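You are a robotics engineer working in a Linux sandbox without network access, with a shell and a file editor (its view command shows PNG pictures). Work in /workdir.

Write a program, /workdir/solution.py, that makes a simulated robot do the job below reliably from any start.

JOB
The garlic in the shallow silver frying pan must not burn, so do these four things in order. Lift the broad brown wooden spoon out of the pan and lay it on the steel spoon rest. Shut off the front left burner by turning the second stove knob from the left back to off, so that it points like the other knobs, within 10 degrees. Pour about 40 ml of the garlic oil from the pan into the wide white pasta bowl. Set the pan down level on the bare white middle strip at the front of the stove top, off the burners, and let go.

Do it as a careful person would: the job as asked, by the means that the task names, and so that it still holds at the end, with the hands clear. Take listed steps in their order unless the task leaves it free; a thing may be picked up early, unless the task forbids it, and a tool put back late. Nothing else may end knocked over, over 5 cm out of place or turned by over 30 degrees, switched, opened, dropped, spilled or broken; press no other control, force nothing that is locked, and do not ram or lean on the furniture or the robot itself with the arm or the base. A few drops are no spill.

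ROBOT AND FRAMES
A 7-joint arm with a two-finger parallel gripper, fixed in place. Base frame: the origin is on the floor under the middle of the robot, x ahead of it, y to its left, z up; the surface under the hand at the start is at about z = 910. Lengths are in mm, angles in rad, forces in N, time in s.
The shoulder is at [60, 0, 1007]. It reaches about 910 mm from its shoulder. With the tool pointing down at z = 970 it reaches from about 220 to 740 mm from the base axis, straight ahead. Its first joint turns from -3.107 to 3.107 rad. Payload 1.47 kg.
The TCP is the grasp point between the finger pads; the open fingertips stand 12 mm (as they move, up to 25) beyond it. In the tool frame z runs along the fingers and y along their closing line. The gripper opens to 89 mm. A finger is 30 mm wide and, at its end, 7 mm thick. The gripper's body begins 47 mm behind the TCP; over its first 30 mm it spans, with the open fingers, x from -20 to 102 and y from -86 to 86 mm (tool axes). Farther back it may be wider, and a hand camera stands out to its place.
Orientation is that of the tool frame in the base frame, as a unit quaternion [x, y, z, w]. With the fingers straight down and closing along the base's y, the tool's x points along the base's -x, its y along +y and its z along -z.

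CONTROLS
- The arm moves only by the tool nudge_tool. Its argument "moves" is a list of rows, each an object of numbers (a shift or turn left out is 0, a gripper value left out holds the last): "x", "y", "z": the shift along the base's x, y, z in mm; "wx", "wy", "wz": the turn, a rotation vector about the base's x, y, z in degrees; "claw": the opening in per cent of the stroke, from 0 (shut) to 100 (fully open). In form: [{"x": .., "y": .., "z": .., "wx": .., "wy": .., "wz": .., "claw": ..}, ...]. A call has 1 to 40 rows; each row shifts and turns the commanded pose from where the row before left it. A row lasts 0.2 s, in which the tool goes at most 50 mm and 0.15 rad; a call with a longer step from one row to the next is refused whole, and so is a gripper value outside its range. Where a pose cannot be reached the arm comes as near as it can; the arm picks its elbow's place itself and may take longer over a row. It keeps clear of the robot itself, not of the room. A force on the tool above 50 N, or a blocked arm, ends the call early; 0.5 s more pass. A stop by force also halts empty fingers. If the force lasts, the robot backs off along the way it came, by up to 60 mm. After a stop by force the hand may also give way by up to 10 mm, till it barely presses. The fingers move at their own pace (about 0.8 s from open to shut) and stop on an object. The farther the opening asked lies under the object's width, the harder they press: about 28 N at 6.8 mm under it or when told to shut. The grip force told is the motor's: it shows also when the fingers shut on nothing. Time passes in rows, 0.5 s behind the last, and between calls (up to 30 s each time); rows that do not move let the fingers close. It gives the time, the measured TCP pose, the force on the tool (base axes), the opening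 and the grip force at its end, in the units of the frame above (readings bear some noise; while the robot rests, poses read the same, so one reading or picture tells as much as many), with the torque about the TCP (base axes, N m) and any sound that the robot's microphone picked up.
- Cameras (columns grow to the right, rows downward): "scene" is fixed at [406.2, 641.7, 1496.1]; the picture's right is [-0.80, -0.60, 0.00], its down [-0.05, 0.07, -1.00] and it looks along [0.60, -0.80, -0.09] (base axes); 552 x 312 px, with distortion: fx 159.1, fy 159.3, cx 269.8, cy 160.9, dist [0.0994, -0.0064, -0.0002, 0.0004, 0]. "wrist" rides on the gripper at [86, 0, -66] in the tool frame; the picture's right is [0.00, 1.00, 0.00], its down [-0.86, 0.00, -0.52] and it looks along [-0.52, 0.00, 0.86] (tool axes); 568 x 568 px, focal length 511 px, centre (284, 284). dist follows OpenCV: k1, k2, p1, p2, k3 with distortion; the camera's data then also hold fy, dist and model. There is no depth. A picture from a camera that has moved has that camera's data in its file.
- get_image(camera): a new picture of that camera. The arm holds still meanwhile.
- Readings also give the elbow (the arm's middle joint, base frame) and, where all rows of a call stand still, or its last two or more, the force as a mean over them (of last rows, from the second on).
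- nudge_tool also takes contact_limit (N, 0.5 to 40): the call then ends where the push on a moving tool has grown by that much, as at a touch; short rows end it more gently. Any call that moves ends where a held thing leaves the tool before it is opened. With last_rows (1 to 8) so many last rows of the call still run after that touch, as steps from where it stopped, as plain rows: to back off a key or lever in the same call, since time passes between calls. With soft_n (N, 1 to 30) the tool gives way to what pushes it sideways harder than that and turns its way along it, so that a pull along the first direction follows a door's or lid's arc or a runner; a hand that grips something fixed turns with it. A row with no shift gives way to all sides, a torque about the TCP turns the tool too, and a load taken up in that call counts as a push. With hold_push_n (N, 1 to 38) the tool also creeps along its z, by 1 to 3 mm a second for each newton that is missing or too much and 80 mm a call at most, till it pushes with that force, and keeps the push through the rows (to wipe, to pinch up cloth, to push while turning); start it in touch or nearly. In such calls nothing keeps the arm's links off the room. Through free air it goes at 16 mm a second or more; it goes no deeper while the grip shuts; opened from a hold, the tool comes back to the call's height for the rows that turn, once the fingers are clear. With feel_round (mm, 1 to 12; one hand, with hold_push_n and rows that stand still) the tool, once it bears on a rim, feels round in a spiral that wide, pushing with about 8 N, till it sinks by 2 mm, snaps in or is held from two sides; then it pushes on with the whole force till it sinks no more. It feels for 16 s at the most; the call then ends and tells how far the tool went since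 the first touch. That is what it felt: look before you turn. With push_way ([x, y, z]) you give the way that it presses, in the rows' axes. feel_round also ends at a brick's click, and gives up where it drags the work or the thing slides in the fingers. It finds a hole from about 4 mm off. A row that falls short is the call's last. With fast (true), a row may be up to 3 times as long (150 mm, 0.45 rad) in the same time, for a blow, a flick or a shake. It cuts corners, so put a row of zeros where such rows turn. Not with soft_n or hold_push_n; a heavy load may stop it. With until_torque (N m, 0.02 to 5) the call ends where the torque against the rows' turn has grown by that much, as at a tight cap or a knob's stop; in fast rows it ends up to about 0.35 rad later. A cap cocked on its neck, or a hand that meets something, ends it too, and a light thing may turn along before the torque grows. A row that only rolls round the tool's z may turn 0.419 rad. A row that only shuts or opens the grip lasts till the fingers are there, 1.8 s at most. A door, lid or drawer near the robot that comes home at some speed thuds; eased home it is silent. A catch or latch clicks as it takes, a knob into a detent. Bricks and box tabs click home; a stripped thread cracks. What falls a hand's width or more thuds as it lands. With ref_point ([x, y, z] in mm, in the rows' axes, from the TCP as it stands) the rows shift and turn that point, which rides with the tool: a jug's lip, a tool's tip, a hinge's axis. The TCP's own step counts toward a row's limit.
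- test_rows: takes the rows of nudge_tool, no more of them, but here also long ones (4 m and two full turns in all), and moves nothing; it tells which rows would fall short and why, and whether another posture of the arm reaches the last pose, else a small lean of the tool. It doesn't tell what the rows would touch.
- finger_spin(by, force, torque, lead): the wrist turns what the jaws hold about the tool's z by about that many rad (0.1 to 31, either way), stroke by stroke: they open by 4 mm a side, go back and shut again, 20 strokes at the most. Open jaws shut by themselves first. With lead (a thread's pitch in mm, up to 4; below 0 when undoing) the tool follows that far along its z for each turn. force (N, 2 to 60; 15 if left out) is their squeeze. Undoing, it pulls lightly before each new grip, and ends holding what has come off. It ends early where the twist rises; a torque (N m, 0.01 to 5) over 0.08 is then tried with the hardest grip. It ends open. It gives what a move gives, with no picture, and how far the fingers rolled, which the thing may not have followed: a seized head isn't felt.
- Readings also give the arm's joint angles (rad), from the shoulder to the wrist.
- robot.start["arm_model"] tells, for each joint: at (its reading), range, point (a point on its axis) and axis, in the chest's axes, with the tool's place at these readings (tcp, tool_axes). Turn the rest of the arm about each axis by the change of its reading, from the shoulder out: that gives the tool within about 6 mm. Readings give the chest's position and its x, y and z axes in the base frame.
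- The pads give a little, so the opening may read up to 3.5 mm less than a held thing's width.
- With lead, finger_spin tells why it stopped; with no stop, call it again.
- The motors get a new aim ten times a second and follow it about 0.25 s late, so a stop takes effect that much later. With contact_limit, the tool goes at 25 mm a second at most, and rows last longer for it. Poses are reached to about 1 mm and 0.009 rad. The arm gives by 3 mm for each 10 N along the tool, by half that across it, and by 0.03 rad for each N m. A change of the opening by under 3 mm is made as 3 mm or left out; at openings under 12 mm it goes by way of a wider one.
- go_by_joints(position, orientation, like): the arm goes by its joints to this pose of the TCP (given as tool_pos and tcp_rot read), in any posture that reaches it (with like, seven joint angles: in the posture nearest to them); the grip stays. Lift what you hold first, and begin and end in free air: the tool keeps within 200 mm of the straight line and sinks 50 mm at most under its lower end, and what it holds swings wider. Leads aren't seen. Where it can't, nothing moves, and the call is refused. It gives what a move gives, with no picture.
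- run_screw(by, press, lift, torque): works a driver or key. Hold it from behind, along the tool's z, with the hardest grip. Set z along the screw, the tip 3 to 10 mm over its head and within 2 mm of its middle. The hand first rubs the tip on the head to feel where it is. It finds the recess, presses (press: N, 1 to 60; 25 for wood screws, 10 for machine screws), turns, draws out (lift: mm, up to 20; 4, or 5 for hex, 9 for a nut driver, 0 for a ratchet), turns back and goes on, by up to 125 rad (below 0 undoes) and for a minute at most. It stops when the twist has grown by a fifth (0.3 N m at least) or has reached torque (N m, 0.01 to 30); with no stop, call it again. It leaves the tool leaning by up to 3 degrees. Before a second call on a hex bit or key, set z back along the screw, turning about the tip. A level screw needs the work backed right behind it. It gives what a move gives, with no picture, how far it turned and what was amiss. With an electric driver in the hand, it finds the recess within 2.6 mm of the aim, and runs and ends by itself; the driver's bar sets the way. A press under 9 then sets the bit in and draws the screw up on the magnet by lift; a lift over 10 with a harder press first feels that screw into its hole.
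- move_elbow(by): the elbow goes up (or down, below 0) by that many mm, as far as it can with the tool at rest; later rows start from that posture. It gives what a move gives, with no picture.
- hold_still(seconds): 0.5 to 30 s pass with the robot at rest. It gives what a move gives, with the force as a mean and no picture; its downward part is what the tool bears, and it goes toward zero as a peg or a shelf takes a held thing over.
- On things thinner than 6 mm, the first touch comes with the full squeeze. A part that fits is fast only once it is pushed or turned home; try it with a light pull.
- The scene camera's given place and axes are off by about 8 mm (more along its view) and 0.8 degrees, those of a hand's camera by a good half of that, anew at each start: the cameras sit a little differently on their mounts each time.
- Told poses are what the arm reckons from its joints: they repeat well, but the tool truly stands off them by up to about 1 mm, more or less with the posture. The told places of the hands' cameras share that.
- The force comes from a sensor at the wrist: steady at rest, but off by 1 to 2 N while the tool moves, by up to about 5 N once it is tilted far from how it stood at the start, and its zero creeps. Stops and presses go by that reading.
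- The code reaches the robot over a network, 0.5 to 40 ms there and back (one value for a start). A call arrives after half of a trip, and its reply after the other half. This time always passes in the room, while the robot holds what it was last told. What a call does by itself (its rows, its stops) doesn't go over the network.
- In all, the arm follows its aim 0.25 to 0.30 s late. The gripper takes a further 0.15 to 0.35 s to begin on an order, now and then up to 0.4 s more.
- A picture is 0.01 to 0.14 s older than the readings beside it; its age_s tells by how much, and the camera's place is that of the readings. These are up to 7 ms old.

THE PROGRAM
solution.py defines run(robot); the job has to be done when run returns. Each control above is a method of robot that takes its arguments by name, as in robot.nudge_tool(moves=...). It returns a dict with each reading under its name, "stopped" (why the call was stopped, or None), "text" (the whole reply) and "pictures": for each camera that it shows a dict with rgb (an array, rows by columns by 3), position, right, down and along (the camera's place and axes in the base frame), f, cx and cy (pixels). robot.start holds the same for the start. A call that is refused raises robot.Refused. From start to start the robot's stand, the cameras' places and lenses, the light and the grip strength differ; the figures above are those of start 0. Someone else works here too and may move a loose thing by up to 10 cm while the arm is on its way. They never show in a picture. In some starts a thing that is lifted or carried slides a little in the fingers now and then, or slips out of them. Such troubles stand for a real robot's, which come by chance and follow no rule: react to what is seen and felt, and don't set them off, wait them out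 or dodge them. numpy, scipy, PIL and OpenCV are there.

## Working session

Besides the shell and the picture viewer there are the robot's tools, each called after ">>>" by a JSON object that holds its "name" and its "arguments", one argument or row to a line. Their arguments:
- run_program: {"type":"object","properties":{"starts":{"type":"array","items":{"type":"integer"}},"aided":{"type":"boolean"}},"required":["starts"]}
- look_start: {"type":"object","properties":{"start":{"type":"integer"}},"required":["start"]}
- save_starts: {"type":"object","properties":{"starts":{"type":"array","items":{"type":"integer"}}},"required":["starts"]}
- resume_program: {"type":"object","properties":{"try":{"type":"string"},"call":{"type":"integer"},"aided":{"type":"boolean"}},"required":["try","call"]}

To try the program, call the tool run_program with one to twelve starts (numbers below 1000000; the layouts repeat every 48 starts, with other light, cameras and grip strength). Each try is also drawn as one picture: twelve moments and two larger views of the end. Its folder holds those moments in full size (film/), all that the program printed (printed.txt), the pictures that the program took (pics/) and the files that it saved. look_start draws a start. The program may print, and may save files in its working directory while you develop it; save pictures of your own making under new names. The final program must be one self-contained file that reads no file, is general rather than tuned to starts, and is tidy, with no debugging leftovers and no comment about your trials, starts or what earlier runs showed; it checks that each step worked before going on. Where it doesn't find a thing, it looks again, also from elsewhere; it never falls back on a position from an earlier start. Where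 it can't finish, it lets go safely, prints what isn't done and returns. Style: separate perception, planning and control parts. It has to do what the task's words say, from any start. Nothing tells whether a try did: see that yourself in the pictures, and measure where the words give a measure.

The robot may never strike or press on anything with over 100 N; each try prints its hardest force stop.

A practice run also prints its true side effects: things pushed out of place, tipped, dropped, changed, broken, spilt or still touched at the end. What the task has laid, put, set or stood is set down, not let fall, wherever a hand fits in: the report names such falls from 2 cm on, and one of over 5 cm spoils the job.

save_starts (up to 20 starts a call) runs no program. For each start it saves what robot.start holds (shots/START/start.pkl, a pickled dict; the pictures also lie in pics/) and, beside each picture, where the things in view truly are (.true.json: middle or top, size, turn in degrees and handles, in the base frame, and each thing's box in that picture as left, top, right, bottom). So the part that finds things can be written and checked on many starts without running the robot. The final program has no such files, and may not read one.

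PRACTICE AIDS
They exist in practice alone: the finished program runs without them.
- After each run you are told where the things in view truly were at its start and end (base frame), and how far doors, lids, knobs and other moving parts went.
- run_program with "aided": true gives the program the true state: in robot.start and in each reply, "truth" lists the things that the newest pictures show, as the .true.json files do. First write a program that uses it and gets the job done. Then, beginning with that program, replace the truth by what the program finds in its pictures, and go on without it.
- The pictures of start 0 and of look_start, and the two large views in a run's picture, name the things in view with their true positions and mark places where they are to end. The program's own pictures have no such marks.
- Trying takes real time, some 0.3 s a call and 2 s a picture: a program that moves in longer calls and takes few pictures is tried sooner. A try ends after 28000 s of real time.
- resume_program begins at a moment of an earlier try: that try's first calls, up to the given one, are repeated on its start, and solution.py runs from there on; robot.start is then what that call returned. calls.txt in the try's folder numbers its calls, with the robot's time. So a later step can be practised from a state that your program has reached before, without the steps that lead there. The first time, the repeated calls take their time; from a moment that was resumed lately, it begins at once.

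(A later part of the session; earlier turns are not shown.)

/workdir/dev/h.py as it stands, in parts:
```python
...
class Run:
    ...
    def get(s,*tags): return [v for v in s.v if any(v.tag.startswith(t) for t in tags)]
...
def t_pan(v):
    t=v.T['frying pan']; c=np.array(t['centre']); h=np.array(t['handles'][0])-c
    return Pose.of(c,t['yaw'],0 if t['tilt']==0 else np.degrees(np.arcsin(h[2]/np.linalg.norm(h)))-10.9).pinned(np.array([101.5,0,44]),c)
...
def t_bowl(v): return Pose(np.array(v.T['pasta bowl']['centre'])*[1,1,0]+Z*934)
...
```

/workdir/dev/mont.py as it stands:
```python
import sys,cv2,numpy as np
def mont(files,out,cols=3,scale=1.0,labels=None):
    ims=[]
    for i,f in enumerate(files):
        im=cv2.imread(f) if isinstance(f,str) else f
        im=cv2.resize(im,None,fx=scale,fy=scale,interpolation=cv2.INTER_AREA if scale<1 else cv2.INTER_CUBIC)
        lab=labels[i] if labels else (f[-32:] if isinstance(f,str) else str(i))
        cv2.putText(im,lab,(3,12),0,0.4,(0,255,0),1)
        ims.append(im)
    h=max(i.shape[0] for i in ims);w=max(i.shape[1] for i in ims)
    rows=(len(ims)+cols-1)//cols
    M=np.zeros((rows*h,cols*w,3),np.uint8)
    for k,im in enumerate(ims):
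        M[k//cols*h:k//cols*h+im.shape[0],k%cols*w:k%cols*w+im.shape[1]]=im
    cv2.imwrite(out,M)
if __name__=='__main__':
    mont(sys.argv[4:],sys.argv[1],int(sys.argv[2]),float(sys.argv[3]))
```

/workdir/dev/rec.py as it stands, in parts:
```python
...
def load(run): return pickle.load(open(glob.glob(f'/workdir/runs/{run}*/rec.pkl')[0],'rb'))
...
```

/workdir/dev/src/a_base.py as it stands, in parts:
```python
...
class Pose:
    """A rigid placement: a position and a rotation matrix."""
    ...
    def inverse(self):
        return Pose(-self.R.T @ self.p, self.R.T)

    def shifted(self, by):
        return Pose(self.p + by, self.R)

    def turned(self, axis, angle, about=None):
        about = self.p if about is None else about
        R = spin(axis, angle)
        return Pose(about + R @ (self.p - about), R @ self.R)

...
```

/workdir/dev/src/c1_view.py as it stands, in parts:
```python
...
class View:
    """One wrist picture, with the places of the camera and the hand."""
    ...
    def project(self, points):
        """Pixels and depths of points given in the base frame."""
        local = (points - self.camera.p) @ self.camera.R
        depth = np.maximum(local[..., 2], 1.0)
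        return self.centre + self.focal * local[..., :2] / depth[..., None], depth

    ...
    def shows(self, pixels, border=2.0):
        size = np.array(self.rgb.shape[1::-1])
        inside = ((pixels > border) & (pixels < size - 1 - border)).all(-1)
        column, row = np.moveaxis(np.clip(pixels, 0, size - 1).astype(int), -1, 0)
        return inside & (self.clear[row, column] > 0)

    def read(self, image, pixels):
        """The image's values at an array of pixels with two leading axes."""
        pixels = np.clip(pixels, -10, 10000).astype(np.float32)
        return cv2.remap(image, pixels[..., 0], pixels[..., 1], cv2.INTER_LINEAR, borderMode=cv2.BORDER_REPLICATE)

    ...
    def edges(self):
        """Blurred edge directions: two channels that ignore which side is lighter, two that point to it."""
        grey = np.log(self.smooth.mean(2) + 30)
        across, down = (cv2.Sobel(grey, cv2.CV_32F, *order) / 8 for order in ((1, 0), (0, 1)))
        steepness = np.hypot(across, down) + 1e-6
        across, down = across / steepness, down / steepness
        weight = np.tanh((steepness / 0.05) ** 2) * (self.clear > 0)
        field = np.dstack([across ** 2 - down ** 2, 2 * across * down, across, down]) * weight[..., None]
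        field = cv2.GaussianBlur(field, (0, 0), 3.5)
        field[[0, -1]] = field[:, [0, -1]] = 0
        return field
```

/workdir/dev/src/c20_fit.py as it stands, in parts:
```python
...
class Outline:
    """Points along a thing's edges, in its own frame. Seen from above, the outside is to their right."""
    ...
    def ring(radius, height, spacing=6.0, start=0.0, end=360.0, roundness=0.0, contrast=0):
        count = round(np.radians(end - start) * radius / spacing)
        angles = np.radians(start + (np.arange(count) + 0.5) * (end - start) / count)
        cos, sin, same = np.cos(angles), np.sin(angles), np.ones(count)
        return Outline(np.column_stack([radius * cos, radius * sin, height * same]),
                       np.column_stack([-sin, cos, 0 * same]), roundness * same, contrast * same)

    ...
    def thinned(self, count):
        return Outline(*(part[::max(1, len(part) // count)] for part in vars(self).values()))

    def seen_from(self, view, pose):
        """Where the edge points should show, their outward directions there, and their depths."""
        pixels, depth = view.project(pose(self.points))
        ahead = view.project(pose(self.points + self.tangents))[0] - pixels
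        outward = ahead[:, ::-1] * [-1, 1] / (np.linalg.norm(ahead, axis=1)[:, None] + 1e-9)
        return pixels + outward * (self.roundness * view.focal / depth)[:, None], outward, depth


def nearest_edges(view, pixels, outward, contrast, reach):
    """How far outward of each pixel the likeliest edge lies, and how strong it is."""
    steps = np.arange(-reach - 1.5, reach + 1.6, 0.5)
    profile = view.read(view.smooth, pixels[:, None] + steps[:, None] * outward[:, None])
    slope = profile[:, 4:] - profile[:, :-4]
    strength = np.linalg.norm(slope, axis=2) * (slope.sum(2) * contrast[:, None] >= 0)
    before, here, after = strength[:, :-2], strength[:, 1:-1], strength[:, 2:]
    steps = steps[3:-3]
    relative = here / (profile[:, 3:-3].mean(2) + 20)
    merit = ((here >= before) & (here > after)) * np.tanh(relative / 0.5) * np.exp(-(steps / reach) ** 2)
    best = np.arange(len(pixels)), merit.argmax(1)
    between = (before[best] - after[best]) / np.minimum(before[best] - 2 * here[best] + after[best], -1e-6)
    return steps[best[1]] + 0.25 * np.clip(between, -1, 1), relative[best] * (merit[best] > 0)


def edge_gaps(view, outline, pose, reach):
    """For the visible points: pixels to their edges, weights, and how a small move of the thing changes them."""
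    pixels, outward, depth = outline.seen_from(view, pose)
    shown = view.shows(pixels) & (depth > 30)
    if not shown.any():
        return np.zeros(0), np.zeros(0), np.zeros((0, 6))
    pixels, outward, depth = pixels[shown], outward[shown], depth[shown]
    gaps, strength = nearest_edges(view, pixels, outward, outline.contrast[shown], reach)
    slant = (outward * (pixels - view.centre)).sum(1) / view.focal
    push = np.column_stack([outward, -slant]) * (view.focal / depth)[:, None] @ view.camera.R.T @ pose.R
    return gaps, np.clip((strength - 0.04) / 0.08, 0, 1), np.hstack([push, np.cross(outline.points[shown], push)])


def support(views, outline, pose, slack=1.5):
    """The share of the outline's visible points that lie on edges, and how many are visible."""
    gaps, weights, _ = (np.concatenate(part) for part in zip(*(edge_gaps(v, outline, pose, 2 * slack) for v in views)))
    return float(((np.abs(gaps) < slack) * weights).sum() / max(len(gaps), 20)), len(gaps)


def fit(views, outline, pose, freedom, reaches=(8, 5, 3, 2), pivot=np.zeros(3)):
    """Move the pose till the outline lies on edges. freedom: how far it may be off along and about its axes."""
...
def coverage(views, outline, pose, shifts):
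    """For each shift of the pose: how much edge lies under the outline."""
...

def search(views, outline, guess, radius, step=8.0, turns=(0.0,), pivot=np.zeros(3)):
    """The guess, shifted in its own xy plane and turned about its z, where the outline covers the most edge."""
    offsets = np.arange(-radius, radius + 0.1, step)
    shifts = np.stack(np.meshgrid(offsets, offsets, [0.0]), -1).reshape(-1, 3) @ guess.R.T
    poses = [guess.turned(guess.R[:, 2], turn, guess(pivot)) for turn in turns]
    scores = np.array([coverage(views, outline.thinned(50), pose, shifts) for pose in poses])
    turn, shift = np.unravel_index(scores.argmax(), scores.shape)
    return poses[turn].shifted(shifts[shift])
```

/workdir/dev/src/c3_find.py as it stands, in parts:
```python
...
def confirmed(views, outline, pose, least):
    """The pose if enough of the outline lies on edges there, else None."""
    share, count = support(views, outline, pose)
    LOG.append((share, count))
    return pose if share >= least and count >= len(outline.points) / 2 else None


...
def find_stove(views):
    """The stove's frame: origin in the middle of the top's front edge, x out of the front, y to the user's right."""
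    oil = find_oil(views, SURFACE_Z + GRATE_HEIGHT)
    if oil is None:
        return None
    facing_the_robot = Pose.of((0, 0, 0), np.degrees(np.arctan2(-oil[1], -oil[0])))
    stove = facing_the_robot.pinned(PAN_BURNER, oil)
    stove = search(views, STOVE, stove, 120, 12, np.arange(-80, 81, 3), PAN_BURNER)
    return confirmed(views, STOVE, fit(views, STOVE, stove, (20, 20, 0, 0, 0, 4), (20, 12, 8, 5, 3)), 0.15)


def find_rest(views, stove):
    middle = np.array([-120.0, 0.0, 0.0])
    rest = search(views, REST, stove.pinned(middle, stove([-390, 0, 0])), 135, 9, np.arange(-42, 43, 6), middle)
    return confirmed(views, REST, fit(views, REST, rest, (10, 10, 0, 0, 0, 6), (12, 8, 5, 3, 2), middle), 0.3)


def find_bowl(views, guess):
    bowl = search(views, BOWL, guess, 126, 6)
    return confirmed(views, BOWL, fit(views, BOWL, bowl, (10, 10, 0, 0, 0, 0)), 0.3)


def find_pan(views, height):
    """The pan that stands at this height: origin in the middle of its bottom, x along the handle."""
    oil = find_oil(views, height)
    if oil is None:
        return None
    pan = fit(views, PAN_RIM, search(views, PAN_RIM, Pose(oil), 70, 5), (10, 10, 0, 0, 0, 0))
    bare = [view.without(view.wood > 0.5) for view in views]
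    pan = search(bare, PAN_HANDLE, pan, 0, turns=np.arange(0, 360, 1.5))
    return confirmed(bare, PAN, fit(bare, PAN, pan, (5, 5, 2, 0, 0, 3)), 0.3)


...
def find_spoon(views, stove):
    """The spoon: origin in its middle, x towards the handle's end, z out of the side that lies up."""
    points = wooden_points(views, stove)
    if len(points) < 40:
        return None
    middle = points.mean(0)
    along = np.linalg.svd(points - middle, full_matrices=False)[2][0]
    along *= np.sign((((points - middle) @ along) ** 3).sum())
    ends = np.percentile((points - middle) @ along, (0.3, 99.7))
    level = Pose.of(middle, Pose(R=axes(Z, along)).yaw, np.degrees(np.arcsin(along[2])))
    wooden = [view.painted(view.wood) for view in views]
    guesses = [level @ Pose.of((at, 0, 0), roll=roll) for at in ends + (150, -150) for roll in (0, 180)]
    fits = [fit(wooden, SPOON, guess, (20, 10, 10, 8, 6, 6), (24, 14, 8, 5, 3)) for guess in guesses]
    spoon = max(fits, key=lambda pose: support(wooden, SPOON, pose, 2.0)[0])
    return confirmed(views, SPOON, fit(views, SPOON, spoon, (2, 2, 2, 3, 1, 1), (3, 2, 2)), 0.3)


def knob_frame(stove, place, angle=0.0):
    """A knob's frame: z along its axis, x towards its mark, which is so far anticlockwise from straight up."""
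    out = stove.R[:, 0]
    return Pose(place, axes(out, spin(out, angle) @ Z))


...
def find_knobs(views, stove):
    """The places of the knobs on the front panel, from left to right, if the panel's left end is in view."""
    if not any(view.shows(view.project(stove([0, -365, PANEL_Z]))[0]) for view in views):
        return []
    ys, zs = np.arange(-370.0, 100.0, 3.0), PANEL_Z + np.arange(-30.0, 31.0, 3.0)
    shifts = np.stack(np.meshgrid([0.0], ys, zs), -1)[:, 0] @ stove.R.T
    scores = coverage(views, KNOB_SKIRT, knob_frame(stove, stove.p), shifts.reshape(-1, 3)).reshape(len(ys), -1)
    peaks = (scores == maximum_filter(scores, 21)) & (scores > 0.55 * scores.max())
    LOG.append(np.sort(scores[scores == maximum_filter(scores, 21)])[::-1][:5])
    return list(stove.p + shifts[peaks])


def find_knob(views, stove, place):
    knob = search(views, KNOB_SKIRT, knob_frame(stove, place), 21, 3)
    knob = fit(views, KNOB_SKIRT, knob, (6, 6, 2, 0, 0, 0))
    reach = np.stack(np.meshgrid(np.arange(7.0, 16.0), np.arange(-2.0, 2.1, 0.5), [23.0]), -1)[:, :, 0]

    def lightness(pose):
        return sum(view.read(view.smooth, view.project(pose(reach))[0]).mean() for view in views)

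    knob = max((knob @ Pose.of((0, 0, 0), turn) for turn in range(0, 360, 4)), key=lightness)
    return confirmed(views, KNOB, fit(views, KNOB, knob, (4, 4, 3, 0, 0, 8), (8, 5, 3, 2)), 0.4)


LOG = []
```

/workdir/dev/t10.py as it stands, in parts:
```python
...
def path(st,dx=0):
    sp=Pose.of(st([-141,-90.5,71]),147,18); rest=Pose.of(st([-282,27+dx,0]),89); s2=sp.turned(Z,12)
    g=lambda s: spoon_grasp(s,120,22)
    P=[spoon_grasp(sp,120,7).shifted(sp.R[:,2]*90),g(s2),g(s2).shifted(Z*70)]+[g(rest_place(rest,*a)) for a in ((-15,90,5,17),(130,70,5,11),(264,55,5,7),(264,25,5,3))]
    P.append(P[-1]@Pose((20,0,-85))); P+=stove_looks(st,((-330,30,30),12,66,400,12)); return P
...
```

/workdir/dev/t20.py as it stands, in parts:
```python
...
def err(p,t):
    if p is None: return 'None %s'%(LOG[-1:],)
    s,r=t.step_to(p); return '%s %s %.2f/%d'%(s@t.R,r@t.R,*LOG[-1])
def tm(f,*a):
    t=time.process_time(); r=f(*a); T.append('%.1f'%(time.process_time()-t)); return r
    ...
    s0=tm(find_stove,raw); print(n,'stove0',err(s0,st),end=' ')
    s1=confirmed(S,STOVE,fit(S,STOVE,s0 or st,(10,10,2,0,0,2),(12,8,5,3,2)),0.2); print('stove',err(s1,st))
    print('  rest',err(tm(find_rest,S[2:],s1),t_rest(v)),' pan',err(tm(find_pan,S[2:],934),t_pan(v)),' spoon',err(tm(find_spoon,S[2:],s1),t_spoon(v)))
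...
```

View /tmp/m.png

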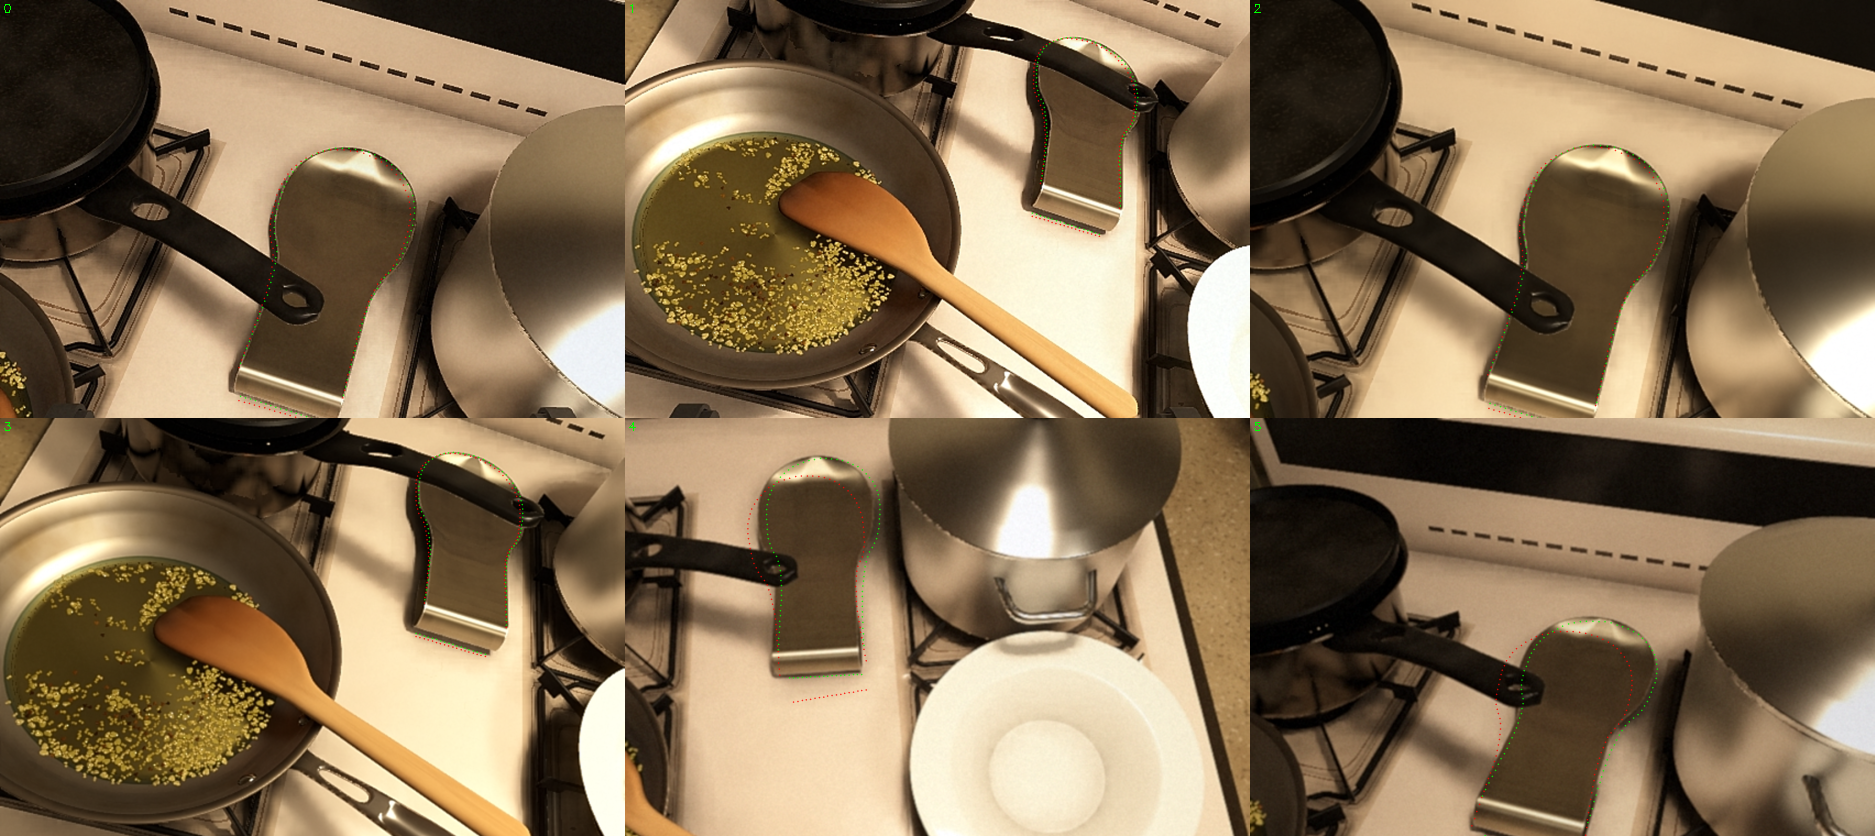

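```bash
cd /workdir/dev; python3 - <<'E'
s=open('src/c20_fit.py').read()
a=s.index('def nearest_edges'); b=s.index('def edge_gaps')
s=s[:a]+'''def nearest_edges(view, pixels, outward, contrast, reach):
    """How far outward of each pixel the likeliest edge lies, and how strong it is. Soft shadows count little."""
    steps = np.arange(-reach - 4.5, reach + 4.6, 0.5)
    profile = view.read(view.smooth, pixels[:, None] + steps[:, None] * outward[:, None])
    slope = profile[:, 10:-6] - profile[:, 6:-10]
    strength = np.linalg.norm(slope, axis=2) * (slope.sum(2) * contrast[:, None] >= 0)
    before, here, after = strength[:, :-2], strength[:, 1:-1], strength[:, 2:]
    gradual = np.linalg.norm(profile[:, 17:-1] - profile[:, 1:-17], axis=2) / 4
    sharpness = np.clip(2 * (1 - gradual / (here + 1e-6)), 0, 1)
    steps = steps[9:-9]
    relative = sharpness * here / (profile[:, 9:-9].mean(2) + 20)
    merit = ((here >= before) & (here > after)) * np.tanh(relative / 0.5) * np.exp(-(steps / reach) ** 2)
    best = np.arange(len(pixels)), merit.argmax(1)
    between = (before[best] - after[best]) / np.minimum(before[best] - 2 * here[best] + after[best], -1e-6)
    return steps[best[1]] + 0.25 * np.clip(between, -1, 1), relative[best] * (merit[best] > 0)


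'''+s[b:]
a=s.index('def search')
s=s[:a]+'''def best_fit(views, outline, guesses, *manner):
    """Of the fits that begin at these guesses, the one with the most support."""
    fits = [fit(views, outline, guess, *manner) for guess in guesses]
    return max(fits, key=lambda pose: support(views, outline, pose)[0])


def search(views, outline, guess, radius, step, turns=(0.0,), pivot=np.zeros(3)):
    """The guess, shifted in its own xy plane and turned about its z, where the outline lies best on edges."""
    offsets = np.arange(-radius, radius + 0.1, step)
    shifts = np.stack(np.meshgrid(offsets, offsets, [0.0]), -1).reshape(-1, 3) @ guess.R.T
    poses = [guess.turned(guess.R[:, 2], turn, guess(pivot)) for turn in turns]
    scores = np.array([coverage(views, outline.thinned(50), pose, shifts) for pose in poses])
    peaks = scores == maximum_filter(scores.reshape(len(poses), len(offsets), -1), 3).reshape(scores.shape)
    turn_of, shift_of = np.unravel_index(np.argsort(-scores * peaks, axis=None)[:5], scores.shape)
    guesses = [poses[turn].shifted(shifts[shift]) for turn, shift in zip(turn_of, shift_of)]
    freedom = (step, step, 0, 0, 0, np.ptp(turns[:2]))
    return best_fit(views, outline, guesses, freedom, (10, 7, 5, 3, 2), pivot)


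'''
open('src/c20_fit.py','w').write(s)
s=open('src/c1_view.py').read()
s=s.replace("weight = np.tanh((steepness / 0.05) ** 2) * (self.clear > 0)","crest = np.maximum(steepness - cv2.GaussianBlur(steepness, (0, 0), 2.5), 0)\n        weight = np.tanh(crest / 0.025) * (self.clear > 0)")
open('src/c1_view.py','w').write(s)
s=open('src/c3_find.py').read()
s=s.replace('''    stove = search(views, STOVE, stove, 120, 12, np.arange(-80, 81, 3), PAN_BURNER)
    return confirmed(views, STOVE, fit(views, STOVE, stove, (20, 20, 0, 0, 0, 4), (20, 12, 8, 5, 3)), 0.15)
''','''    return confirmed(views, STOVE, search(views, STOVE, stove, 120, 10, np.arange(-70, 71, 2), PAN_BURNER), 0.2)


def refine_stove(views, stove):
    stove = search(views, STOVE, stove, 48, 4, np.arange(-4, 4.1), np.array([-150.0, 0.0, 0.0]))
    return confirmed(views, STOVE, stove, 0.3)
''')
s=s.replace('''    return confirmed(views, REST, fit(views, REST, rest, (10, 10, 0, 0, 0, 6), (12, 8, 5, 3, 2), middle), 0.3)''','''    return confirmed(views, REST, rest, 0.35)''')
s=s.replace("135, 9, np.arange(-42, 43, 6)","130, 6.5, np.arange(-40, 41, 5)")
s=s.replace('''    bowl = search(views, BOWL, guess, 126, 6)
    return confirmed(views, BOWL, fit(views, BOWL, bowl, (10, 10, 0, 0, 0, 0)), 0.3)''','''    return confirmed(views, BOWL, search(views, BOWL, guess, 126, 6), 0.3)''')
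s=s.replace("pan = fit(views, PAN_RIM, search(views, PAN_RIM, Pose(oil), 70, 5), (10, 10, 0, 0, 0, 0))","pan = search(views, PAN_RIM, Pose(oil), 70, 5)")
s=s.replace("pan, 0, turns=np.arange(0, 360, 1.5))","pan, 0, 1, np.arange(0, 360, 1.5))")
s=s.replace('''    fits = [fit(wooden, SPOON, guess, (20, 10, 10, 8, 6, 6), (24, 14, 8, 5, 3)) for guess in guesses]
    spoon = max(fits, key=lambda pose: support(wooden, SPOON, pose, 2.0)[0])
''','''    spoon = best_fit(wooden, SPOON, guesses, (20, 10, 10, 8, 6, 6), (24, 14, 8, 5, 3))
''')
s=s.replace("np.arange(-30.0, 31.0, 3.0)","np.arange(-15.0, 16.0, 3.0)").replace("stove([0, -365, PANEL_Z])","stove([0, -335, PANEL_Z])")
a=s.index("    knob = search(views, KNOB_SKIRT"); b=s.index("LOG = []")
s=s[:a]+'''    knob = search(views, KNOB_SKIRT, knob_frame(stove, place), 21, 3)
    stripes = np.stack(np.meshgrid(np.arange(7.0, 16.0), [-3.2, 0.0, 3.2], [23.0]), -1)[:, :, 0]

    def marked(pose):
        left, middle, right = sum(view.read(view.smooth, view.project(pose(stripes))[0]).mean(2) for view in views)
        return np.mean(middle - np.maximum(left, right))

    knob = max((knob @ Pose.of((0, 0, out), turn) for turn in range(0, 360, 3) for out in (-4, 0, 4)), key=marked)
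    return confirmed(views, KNOB, fit(views, KNOB, knob, (4, 4, 4, 0, 0, 8), (6, 4, 3, 2, 2)), 0.4)


'''+s[b:]
open('src/c3_find.py','w').write(s)
s=open('t20.py').read()
s=s.replace("s1=confirmed(S,STOVE,fit(S,STOVE,s0 or st,(10,10,2,0,0,2),(12,8,5,3,2)),0.2)","s1=tm(refine_stove,S,s0 or st)")
s=s.replace("return '%s %s %.2f/%d'%(s@t.R,r@t.R,*LOG[-1])","return '%s %.1f/%.1f %.2f'%(s@t.R,*(r@t.R)[1:],LOG[-1][0])").replace("; print('stove',err(s1,st))","; print('stove',err(s1,st),end=' ')")
open('t20.py','w').write(s)
E
python3 t20.py
```

```text
046_start12 stove0 [  7.8 -10.1   0. ] 0.0/-0.4 0.48 stove [ 1.4 -1.2  0. ] 0.0/0.1 0.50   rest [ 1.7 -2.2  0. ] 0.0/0.3 0.62  pan [-1.3 -1.2 -1.3] 0.0/0.0 0.84  spoon [-1.1 -1.8 -0.6] 0.5/0.2 0.74
  pan2 [-1.4 -2.9 -0.8] 0.0/0.7 0.80  bowl [0.8 0.  0. ] 0.0/0.0 0.92  bowl0 [-1.7 -1.   0. ] 0.0/0.0 0.44
  knobs [[-305.0, -76.0], [-203.0, -82.0], [-2.0, -76.0]] [11.   9.2  7.4  0.4] [ 0.4  0.7 -1.6] -0.1/-0.1 0.77 89.9 -0.4 0.51 0.5 0.4 0.5 0.4 0.5 0.3 0.1 0.0 0.0 0.1 0.1
046_start13 stove0 [ -1.  -14.4   0. ] 0.0/0.3 0.35 stove [ 1.1 -0.4  0. ] 0.0/-0.2 0.54   rest [-0.2  0.9  0. ] 0.0/0.0 0.61  pan [0.3 0.7 2.3] 0.0/-0.3 0.86  spoon [ 1.1 -0.2  1.6] 0.3/-0.2 0.74
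  pan2 [0.5 1.4 1.5] 0.0/-0.6 0.80  bowl [-1.1  0.2  0. ] 0.0/0.0 0.88  bowl0 [-7.2 -2.9  0. ] 0.0/0.0 0.70
  knobs [[-304.0, -73.0], [-205.0, -73.0], [-4.0, -73.0]] [10.5 10.   8.1  0.2  0.1] [ 0.1 -1.9 -0.2] 0.2/-2.2 0.62 87.8 1.5 0.74 0.4 0.4 0.5 0.4 0.4 0.3 0.1 0.0 0.0 0.1 0.1
046_start14 stove0 [ 2.9 -3.5  0. ] 0.0/0.1 0.63 stove [-0.3 -0.6  0. ] 0.0/-0.2 0.60   rest [-0.4  1.   0. ] 0.0/0.3 0.72  pan [-0.1  2.2  0.2] 0.0/-0.4 0.85  spoon [-0.3  0.4  0.4] 0.4/-0.2 0.75
  pan2 [-0.2  2.   0.7] 0.0/-0.4 0.78  bowl [-1.2 -1.4  0. ] 0.0/0.0 0.91  bowl0 [-9.3 -2.6  0. ] 0.0/0.0 0.61
  knobs [[-305.0, -73.0], [-203.0, -82.0], [-5.0, -73.0]] [10.8 10.7  7.7  0.2] [ 0.2 -1.5 -1.2] 0.2/-1.8 0.69 88.2 1.3 0.63 0.4 0.4 0.5 0.4 0.5 0.3 0.1 0.0 0.0 0.1 0.1
046_start15 stove0 [-0.9 -3.1  0. ] 0.0/-0.3 0.44 stove [2.4 0.8 0. ] 0.0/-0.5 0.44   rest [2.7 3.4 0. ] 0.0/0.4 0.54  pan [ 2.   1.  -1.6] 0.0/-0.7 0.81  spoon [ 0.9 -0.6 -2.3] 0.3/-0.5 0.79
  pan2 [ 2.8  0.8 -0.6] 0.0/-0.4 0.77  bowl [-2.5  2.2  0. ] 0.0/0.0 0.78  bowl0 [-6.5 -0.8  0. ] 0.0/0.0 0.72
  knobs [[-303.0, -73.0], [-201.0, -79.0], [-3.0, -73.0]] [10.5 10.   7.5  0.2  0. ] [ 0.  -1.4  0.1] 0.5/-2.2 0.67 87.8 0.9 0.71 0.4 0.4 0.5 0.4 0.4 0.3 0.1 0.0 0.0 0.1 0.1
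046_start16 stove0 [4.8 2.4 0. ] 0.0/-0.2 0.61 stove [0.5 1.1 0. ] 0.0/-0.0 0.64   rest [-0.2  1.3  0. ] 0.0/0.4 0.72  pan [0.9 0.9 0.3] 0.0/-0.1 0.85  spoon [1.1 0.1 0.5] 0.3/0.0 0.70
  pan2 [0.9 1.2 0.2] 0.0/-0.1 0.83  bowl [-2.1 -1.5  0. ] 0.0/0.0 0.79  bowl0 [-4.9 -2.1  0. ] 0.0/0.0 0.73
  knobs [[-303.0, -76.0], [-204.0, -73.0], [-3.0, -73.0]] [10.7 10.6  7.7  0.3] [-0.  -0.2 -0.1] 0.0/-0.9 0.68 89.1 -1.4 0.62 0.4 0.4 0.5 0.4 0.4 0.3 0.1 0.0 0.0 0.1 0.1
044_start5 stove0 [ 5.6 -1.5  0. ] 0.0/-0.2 0.53 stove [-0.4 -1.   0. ] 0.0/-0.2 0.56   rest [-0.7  0.3  0. ] 0.0/0.1 0.63  pan [-0.9  2.5  1. ] 0.0/-0.5 0.88  spoon [-0.8  0.8  1.1] 0.7/-0.2 0.77
  pan2 [-0.4  2.6  0.2] 0.0/-0.6 0.85  bowl [-1.  -0.6  0. ] 0.0/0.0 0.72  bowl0 [-7.4 -4.1  0. ] 0.0/0.0 0.57
  knobs [[-302.0, -73.0], [-203.0, -76.0], [-2.0, -76.0]] [12.9 11.9  9.   1.2  0. ] [-0.6 -0.9 -4.8] 0.2/-1.4 0.77 88.6 1.4 0.67 0.4 0.4 0.5 0.4 0.4 0.3 0.1 0.0 0.0 0.1 0.1
045_start2 stove0 [  5.4 -17.4   0. ] 0.0/0.2 0.64 stove [ 0.1 -1.4  0. ] 0.0/0.6 0.58   rest [-1.9 -4.6  0. ] 0.0/0.5 0.47  pan [-2.4 -3.   0. ] 0.0/0.6 0.74  spoon [-0.1 -1.6  0.9] 0.4/0.2 0.75
  pan2 [-3.  -1.5  1.4] 0.0/0.4 0.88  bowl [ 2.3 -5.3  0. ] 0.0/0.0 0.71  bowl0 [ 2.6 -0.2  0. ] 0.0/0.0 0.53
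  knobs [[-302.0, -79.0], [-203.0, -79.0], [-2.0, -76.0]] [12.4 11.3  9.1  1.8  1.2] [-1.8  0.7  1.2] -0.6/-1.4 0.73 88.6 3.5 0.83 0.4 0.4 0.5 0.4 0.4 0.3 0.1 0.0 0.0 0.1 0.1
045_start3 stove0 [-0.5 -0.5  0. ] 0.0/-0.1 0.73 stove [-0.5  1.   0. ] 0.0/-0.1 0.69   rest [-0.3  1.4  0. ] 0.0/0.2 0.67  pan [ 0.1  2.  -0. ] 0.0/-0.3 0.87  spoon [0.7 0.6 0.3] 0.3/-0.1 0.71
  pan2 [-0.2  1.8 -0.3] 0.0/-0.3 0.87  bowl [-1.3 -0.6  0. ] 0.0/0.0 0.89  bowl0 [-3.3 -3.1  0. ] 0.0/0.0 0.81
  knobs [[-303.0, -76.0], [-204.0, -76.0], [-3.0, -76.0]] [12.3 11.3  9.5  1.   0.9] [-0.1 -0.5 -1.5] 0.1/-0.9 0.77 89.1 -1.4 0.67 0.4 0.4 0.5 0.4 0.4 0.3 0.1 0.0 0.0 0.1 0.1
045_start7 stove0 [ -9.5 -14.4   0. ] 0.0/-0.5 0.50 stove [ 0.3 -1.6  0. ] 0.0/-0.0 0.65   rest [ 0.2 -1.4  0. ] 0.0/0.3 0.63  pan [-1.6  0.2 -0.4] 0.0/-0.2 0.86  spoon [-0.7 -0.4  0.2] 0.6/-0.1 0.76
  pan2 [-1.4  0.   0.1] 0.0/0.0 0.83  bowl [ 1.1 -0.6  0. ] 0.0/0.0 0.93  bowl0 [-2.8 -2.1  0. ] 0.0/0.0 0.61
  knobs [[-303.0, -73.0], [-204.0, -76.0], [-3.0, -73.0]] [12.4 11.2  9.2  1.5  1.3] [-0.4 -0.1 -3.4] 0.0/0.2 0.75 90.2 1.0 0.71 0.4 0.4 0.5 0.4 0.4 0.3 0.1 0.0 0.0 0.1 0.1
045_start8 stove0 [4.9 9.2 0. ] 0.0/-0.4 0.58 stove [0.3 1.3 0. ] 0.0/-0.2 0.66   rest [0.7 1.4 0. ] 0.0/-0.1 0.73  pan [ 1.   2.  -0.1] 0.0/-0.4 0.91  spoon [ 1.1  0.9 -0.2] 0.6/-0.1 0.82
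  pan2 [ 1.4  2.5 -0.6] 0.0/-0.5 0.88  bowl [-2.  -0.1  0. ] 0.0/0.0 0.92  bowl0 [-5.2 -1.3  0. ] 0.0/0.0 0.83
  knobs [[-303.0, -76.0], [-201.0, -76.0], [0.0, -76.0]] [11.9 10.6  9.3  1.1  1. ] [-2.4 -0.4 -1. ] 0.2/-1.4 0.73 88.6 1.3 0.60 0.4 0.4 0.5 0.4 0.4 0.3 0.1 0.0 0.0 0.1 0.1
045_start9 stove0 [0.5 0.2 0. ] 0.0/-0.2 0.72 stove [ 1.9 -0.2  0. ] 0.0/-0.0 0.66   rest [ 2.6 -0.4  0. ] 0.0/-0.0 0.65  pan [ 0.6 -0.3 -0.2] 0.0/-0.3 0.88  spoon [ 0.2 -1.5 -0.5] 0.4/-0.1 0.73
  pan2 [ 0.4 -0.1 -0.6] 0.0/-0.3 0.85  bowl [-0.3  0.4  0. ] 0.0/0.0 0.79  bowl0 [-3.5 -1.5  0. ] 0.0/0.0 0.50
  knobs [[-304.0, -76.0], [-202.0, -76.0], [-1.0, -76.0]] [11.9 11.   9.3  1.2  1. ] [-0.8  0.8 -1.9] 0.0/-0.2 0.77 89.8 1.0 0.65 0.4 0.4 0.5 0.4 0.4 0.3 0.1 0.0 0.0 0.1 0.1
```

```bash
cd /workdir/dev; cat > t22.py <<'E'
from h import *
import json
from PIL import Image
def old(run,k):
    f=glob.glob(f'/workdir/runs/{run}*/pics/{k:03d}_wrist.png')[0]; j=json.load(open(f[:-3]+'json')); j['rgb']=np.array(Image.open(f).convert('RGB'))
    told=Pose(j['position'],np.column_stack([j[k] for k in ('right','down','along')])); return View(j,told@CAMERA_MOUNT.inverse(),38,Pose())
if __name__=='__main__':
  for r in ('034','035','036','037'): print(r,sorted(os.path.basename(f)[:3] for f in glob.glob(f'/workdir/runs/{r}*/pics/*wrist.png')))
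  V=[old('034',k) for k in (77,100,122)]+Run('046_start13').get('bowl1')+Run('046_start15').get('bowl1')+Run('046_start16').get('bowl1')[1:]
  mont([v.rgb[30:380,60:340,::-1].copy() for v in V],'/tmp/m.png',4,1.6)
E
python3 t22.py
```

```text
034 ['053', '077', '100', '122']
035 ['123', '146']
036 ['124', '146']
037 ['124', '146']
```

View /tmp/m.png

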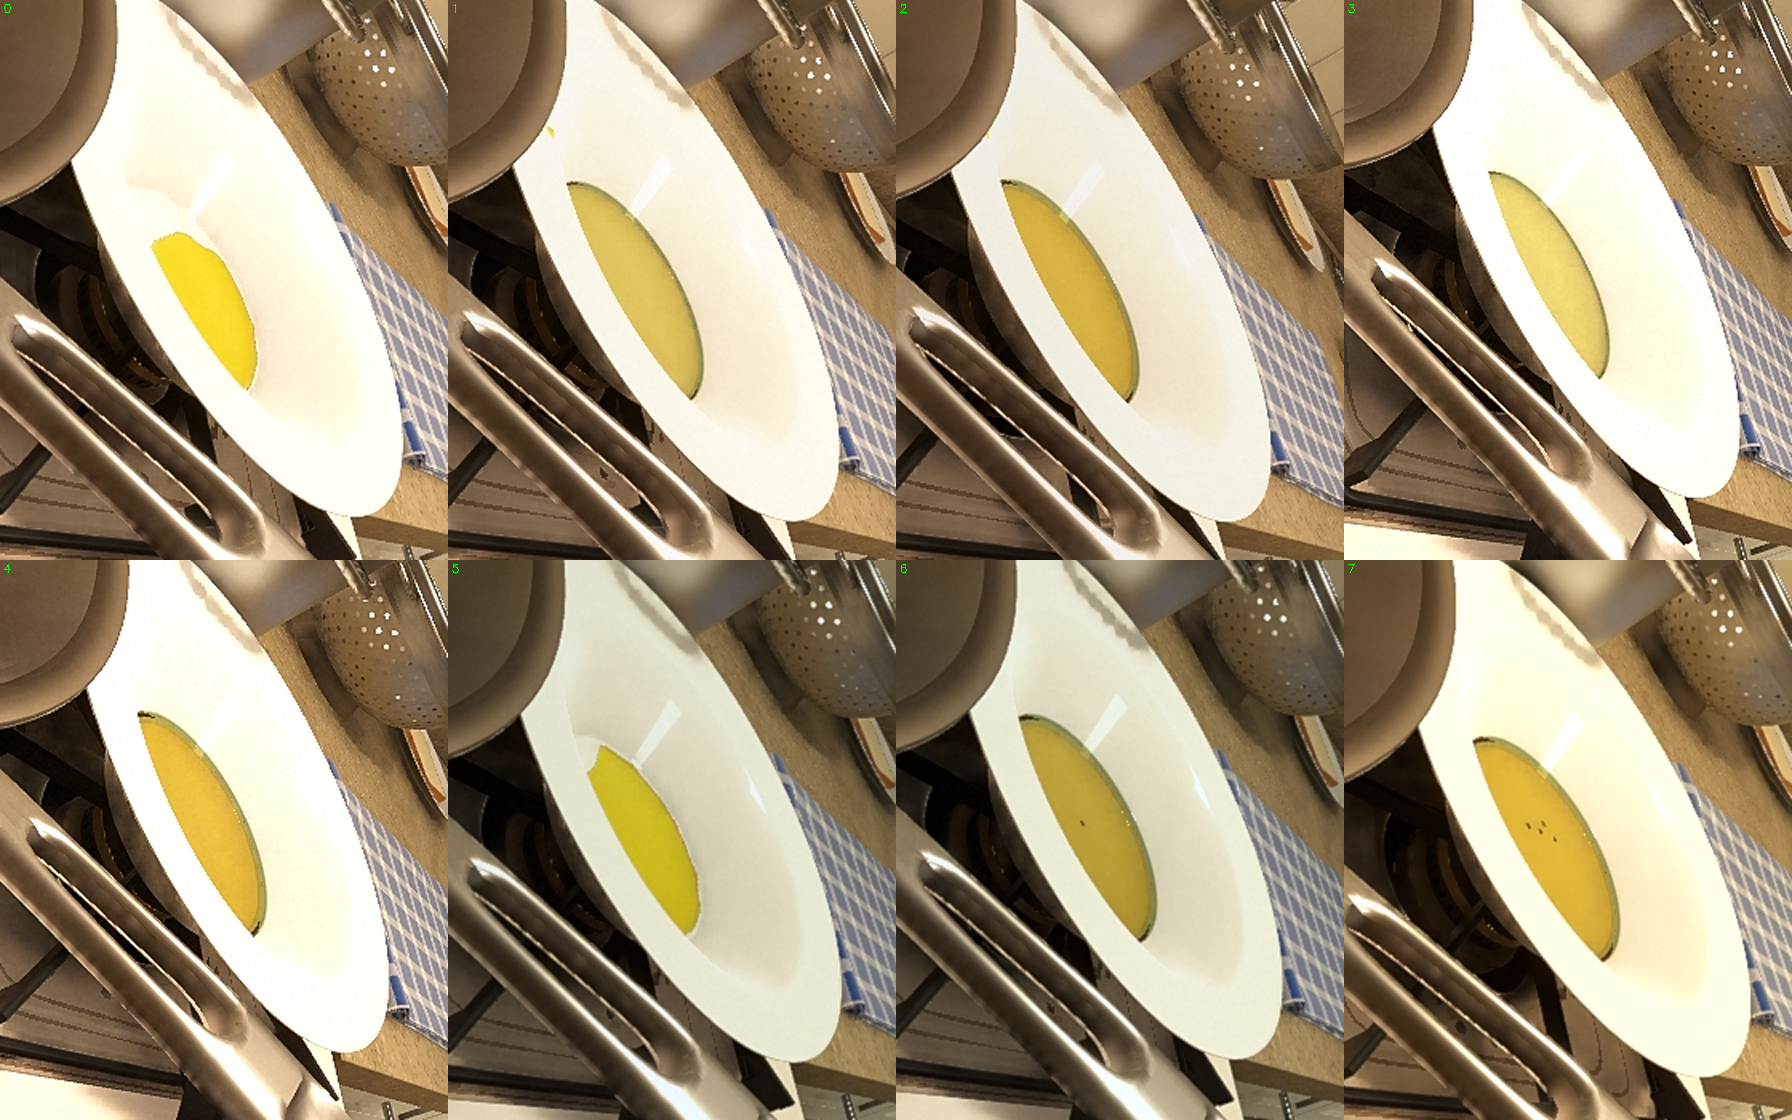

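```bash
cd /workdir/dev; cat > t23.py <<'E'
from t22 import *
np.set_printoptions(precision=2)
def rimfit(v,b): 
    b=search([v],BOWL,b,24,4); return fit([v],BOWL,b,(6,6,6,1,1,0),(4,3,2,2),Z*45)
def ringfit(v,b,arc,k=1.5,h0=9.,r0=54.):
    "level along the line r=r0+k(h-h0)"
    far=np.degrees(np.arctan2(*((b.p-v.camera.p)@b.R)[1::-1])); h=h0
    for reach in (10,5,3,2):
        O=Outline.ring(r0+k*(h-h0),h,2,far-arc,far+arc,contrast=1); g,w,e=edge_gaps(v,O,b,reach); 
        rad=O.points[v.shows(O.seen_from(v,b)[0])]*[1,1,0]; rad/=np.linalg.norm(rad,axis=1)[:,None]; s=(e[:,:3]*(k*rad+Z)).sum(1); d=g/s; h+=np.median(d[w>0.5]) if (w>.5).sum()>5 else 0
    return h,d,w
if __name__=='__main__':
  b0=Pose((62,-469,934))
  for (r,k),ml in zip((('034',100),('034',122),('035',123),('035',146),('036',124),('036',146),('037',124),('037',146)),(21,31,31,44,31,51,31,64)):
    v=old(r,k); b=rimfit(v,b0); h,d,w=ringfit(v,b,75); print(r,k,ml,'h %.2f'%h,b.p-b0.p,'%.2f'%b.lean,[round(float(np.median(c)),2) for c in np.array_split(d,5)])
  for n in NEW+OLD[:6]:
    R=Run(n); out=[]
    for v in R.get('bowl1'):
        b=rimfit(v,t_bowl(v)); h,d,w=ringfit(v,b,75); out.append('%.2f'%h)
    for v in R.get('end'):
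        b=rimfit(v,t_bowl(v)); h,d,w=ringfit(v,b,180); out.append('top %.2f(%.2f)'%(h,np.median(abs(d))))
    print(n,*out,[round(t_pan(v).pitch,1) for v in R.get('pour')])
E
python3 t23.py
```

```text
034 100 21 h 8.56 [0.29 1.   0.59] 0.72 [-0.4, 0.03, 0.19, 0.09, -0.13]
034 122 31 h 9.61 [-0.44  0.73  0.38] 0.71 [-0.43, 0.04, 0.2, 0.12, -0.12]
035 123 31 h 9.60 [-1.13  0.57  0.56] 0.68 [-0.47, 0.01, 0.16, 0.12, -0.06]
035 146 44 h 10.85 [-1.08  0.88  0.25] 0.65 [-0.63, -0.01, 0.18, 0.12, -0.11]
036 124 31 h 8.31 [-0.4   0.83  0.39] 0.75 [-0.48, 0.01, 0.41, 0.2, -0.15]
036 146 51 h 10.27 [-0.34  0.9   0.31] 0.74 [-0.8, 0.02, 0.26, 0.09, -0.32]
037 124 31 h 8.31 [-0.4   0.83  0.39] 0.75 [-0.48, 0.01, 0.41, 0.2, -0.15]
037 146 64 h 11.37 [-1.44  0.73  0.25] 0.62 [-0.85, -0.01, 0.23, 0.13, -0.25]
046_start12 8.19 9.90 top 7.66(1.00) top 8.27(0.39) [np.float64(35.3), np.float64(38.4)]
046_start13 8.04 10.41 top 8.04(0.84) top 8.60(0.33) [np.float64(35.1), np.float64(38.6)]
046_start14 8.21 10.34 top 7.97(0.98) top 8.54(0.34) [np.float64(35.3), np.float64(38.5)]
046_start15 5.78 10.23 top 7.88(1.00) top 8.39(0.35) [np.float64(35.0), np.float64(38.9)]
046_start16 5.93 10.20 top 8.59(0.94) top 8.38(0.36) [np.float64(35.3), np.float64(38.6)]
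044_start5 7.98 10.05 top 9.53(0.43) top 8.33(0.17) [np.float64(35.6), np.float64(38.6)]
045_start2 8.26 10.01 top 8.46(0.67) top 8.37(0.15) [np.float64(35.6), np.float64(38.9)]
045_start3 5.65 9.66 top 8.14(0.57) top 8.02(0.09) [np.float64(35.0), np.float64(37.4)]
045_start7 5.63 9.98 top 8.50(0.63) top 8.42(0.19) [np.float64(35.6), np.float64(38.6)]
045_start8 8.36 10.30 top 8.59(0.63) top 8.45(0.12) [np.float64(35.6), np.float64(39.1)]
045_start9 5.80 9.83 top 8.21(0.55) top 8.24(0.11) [np.float64(34.8), np.float64(37.2)]
```

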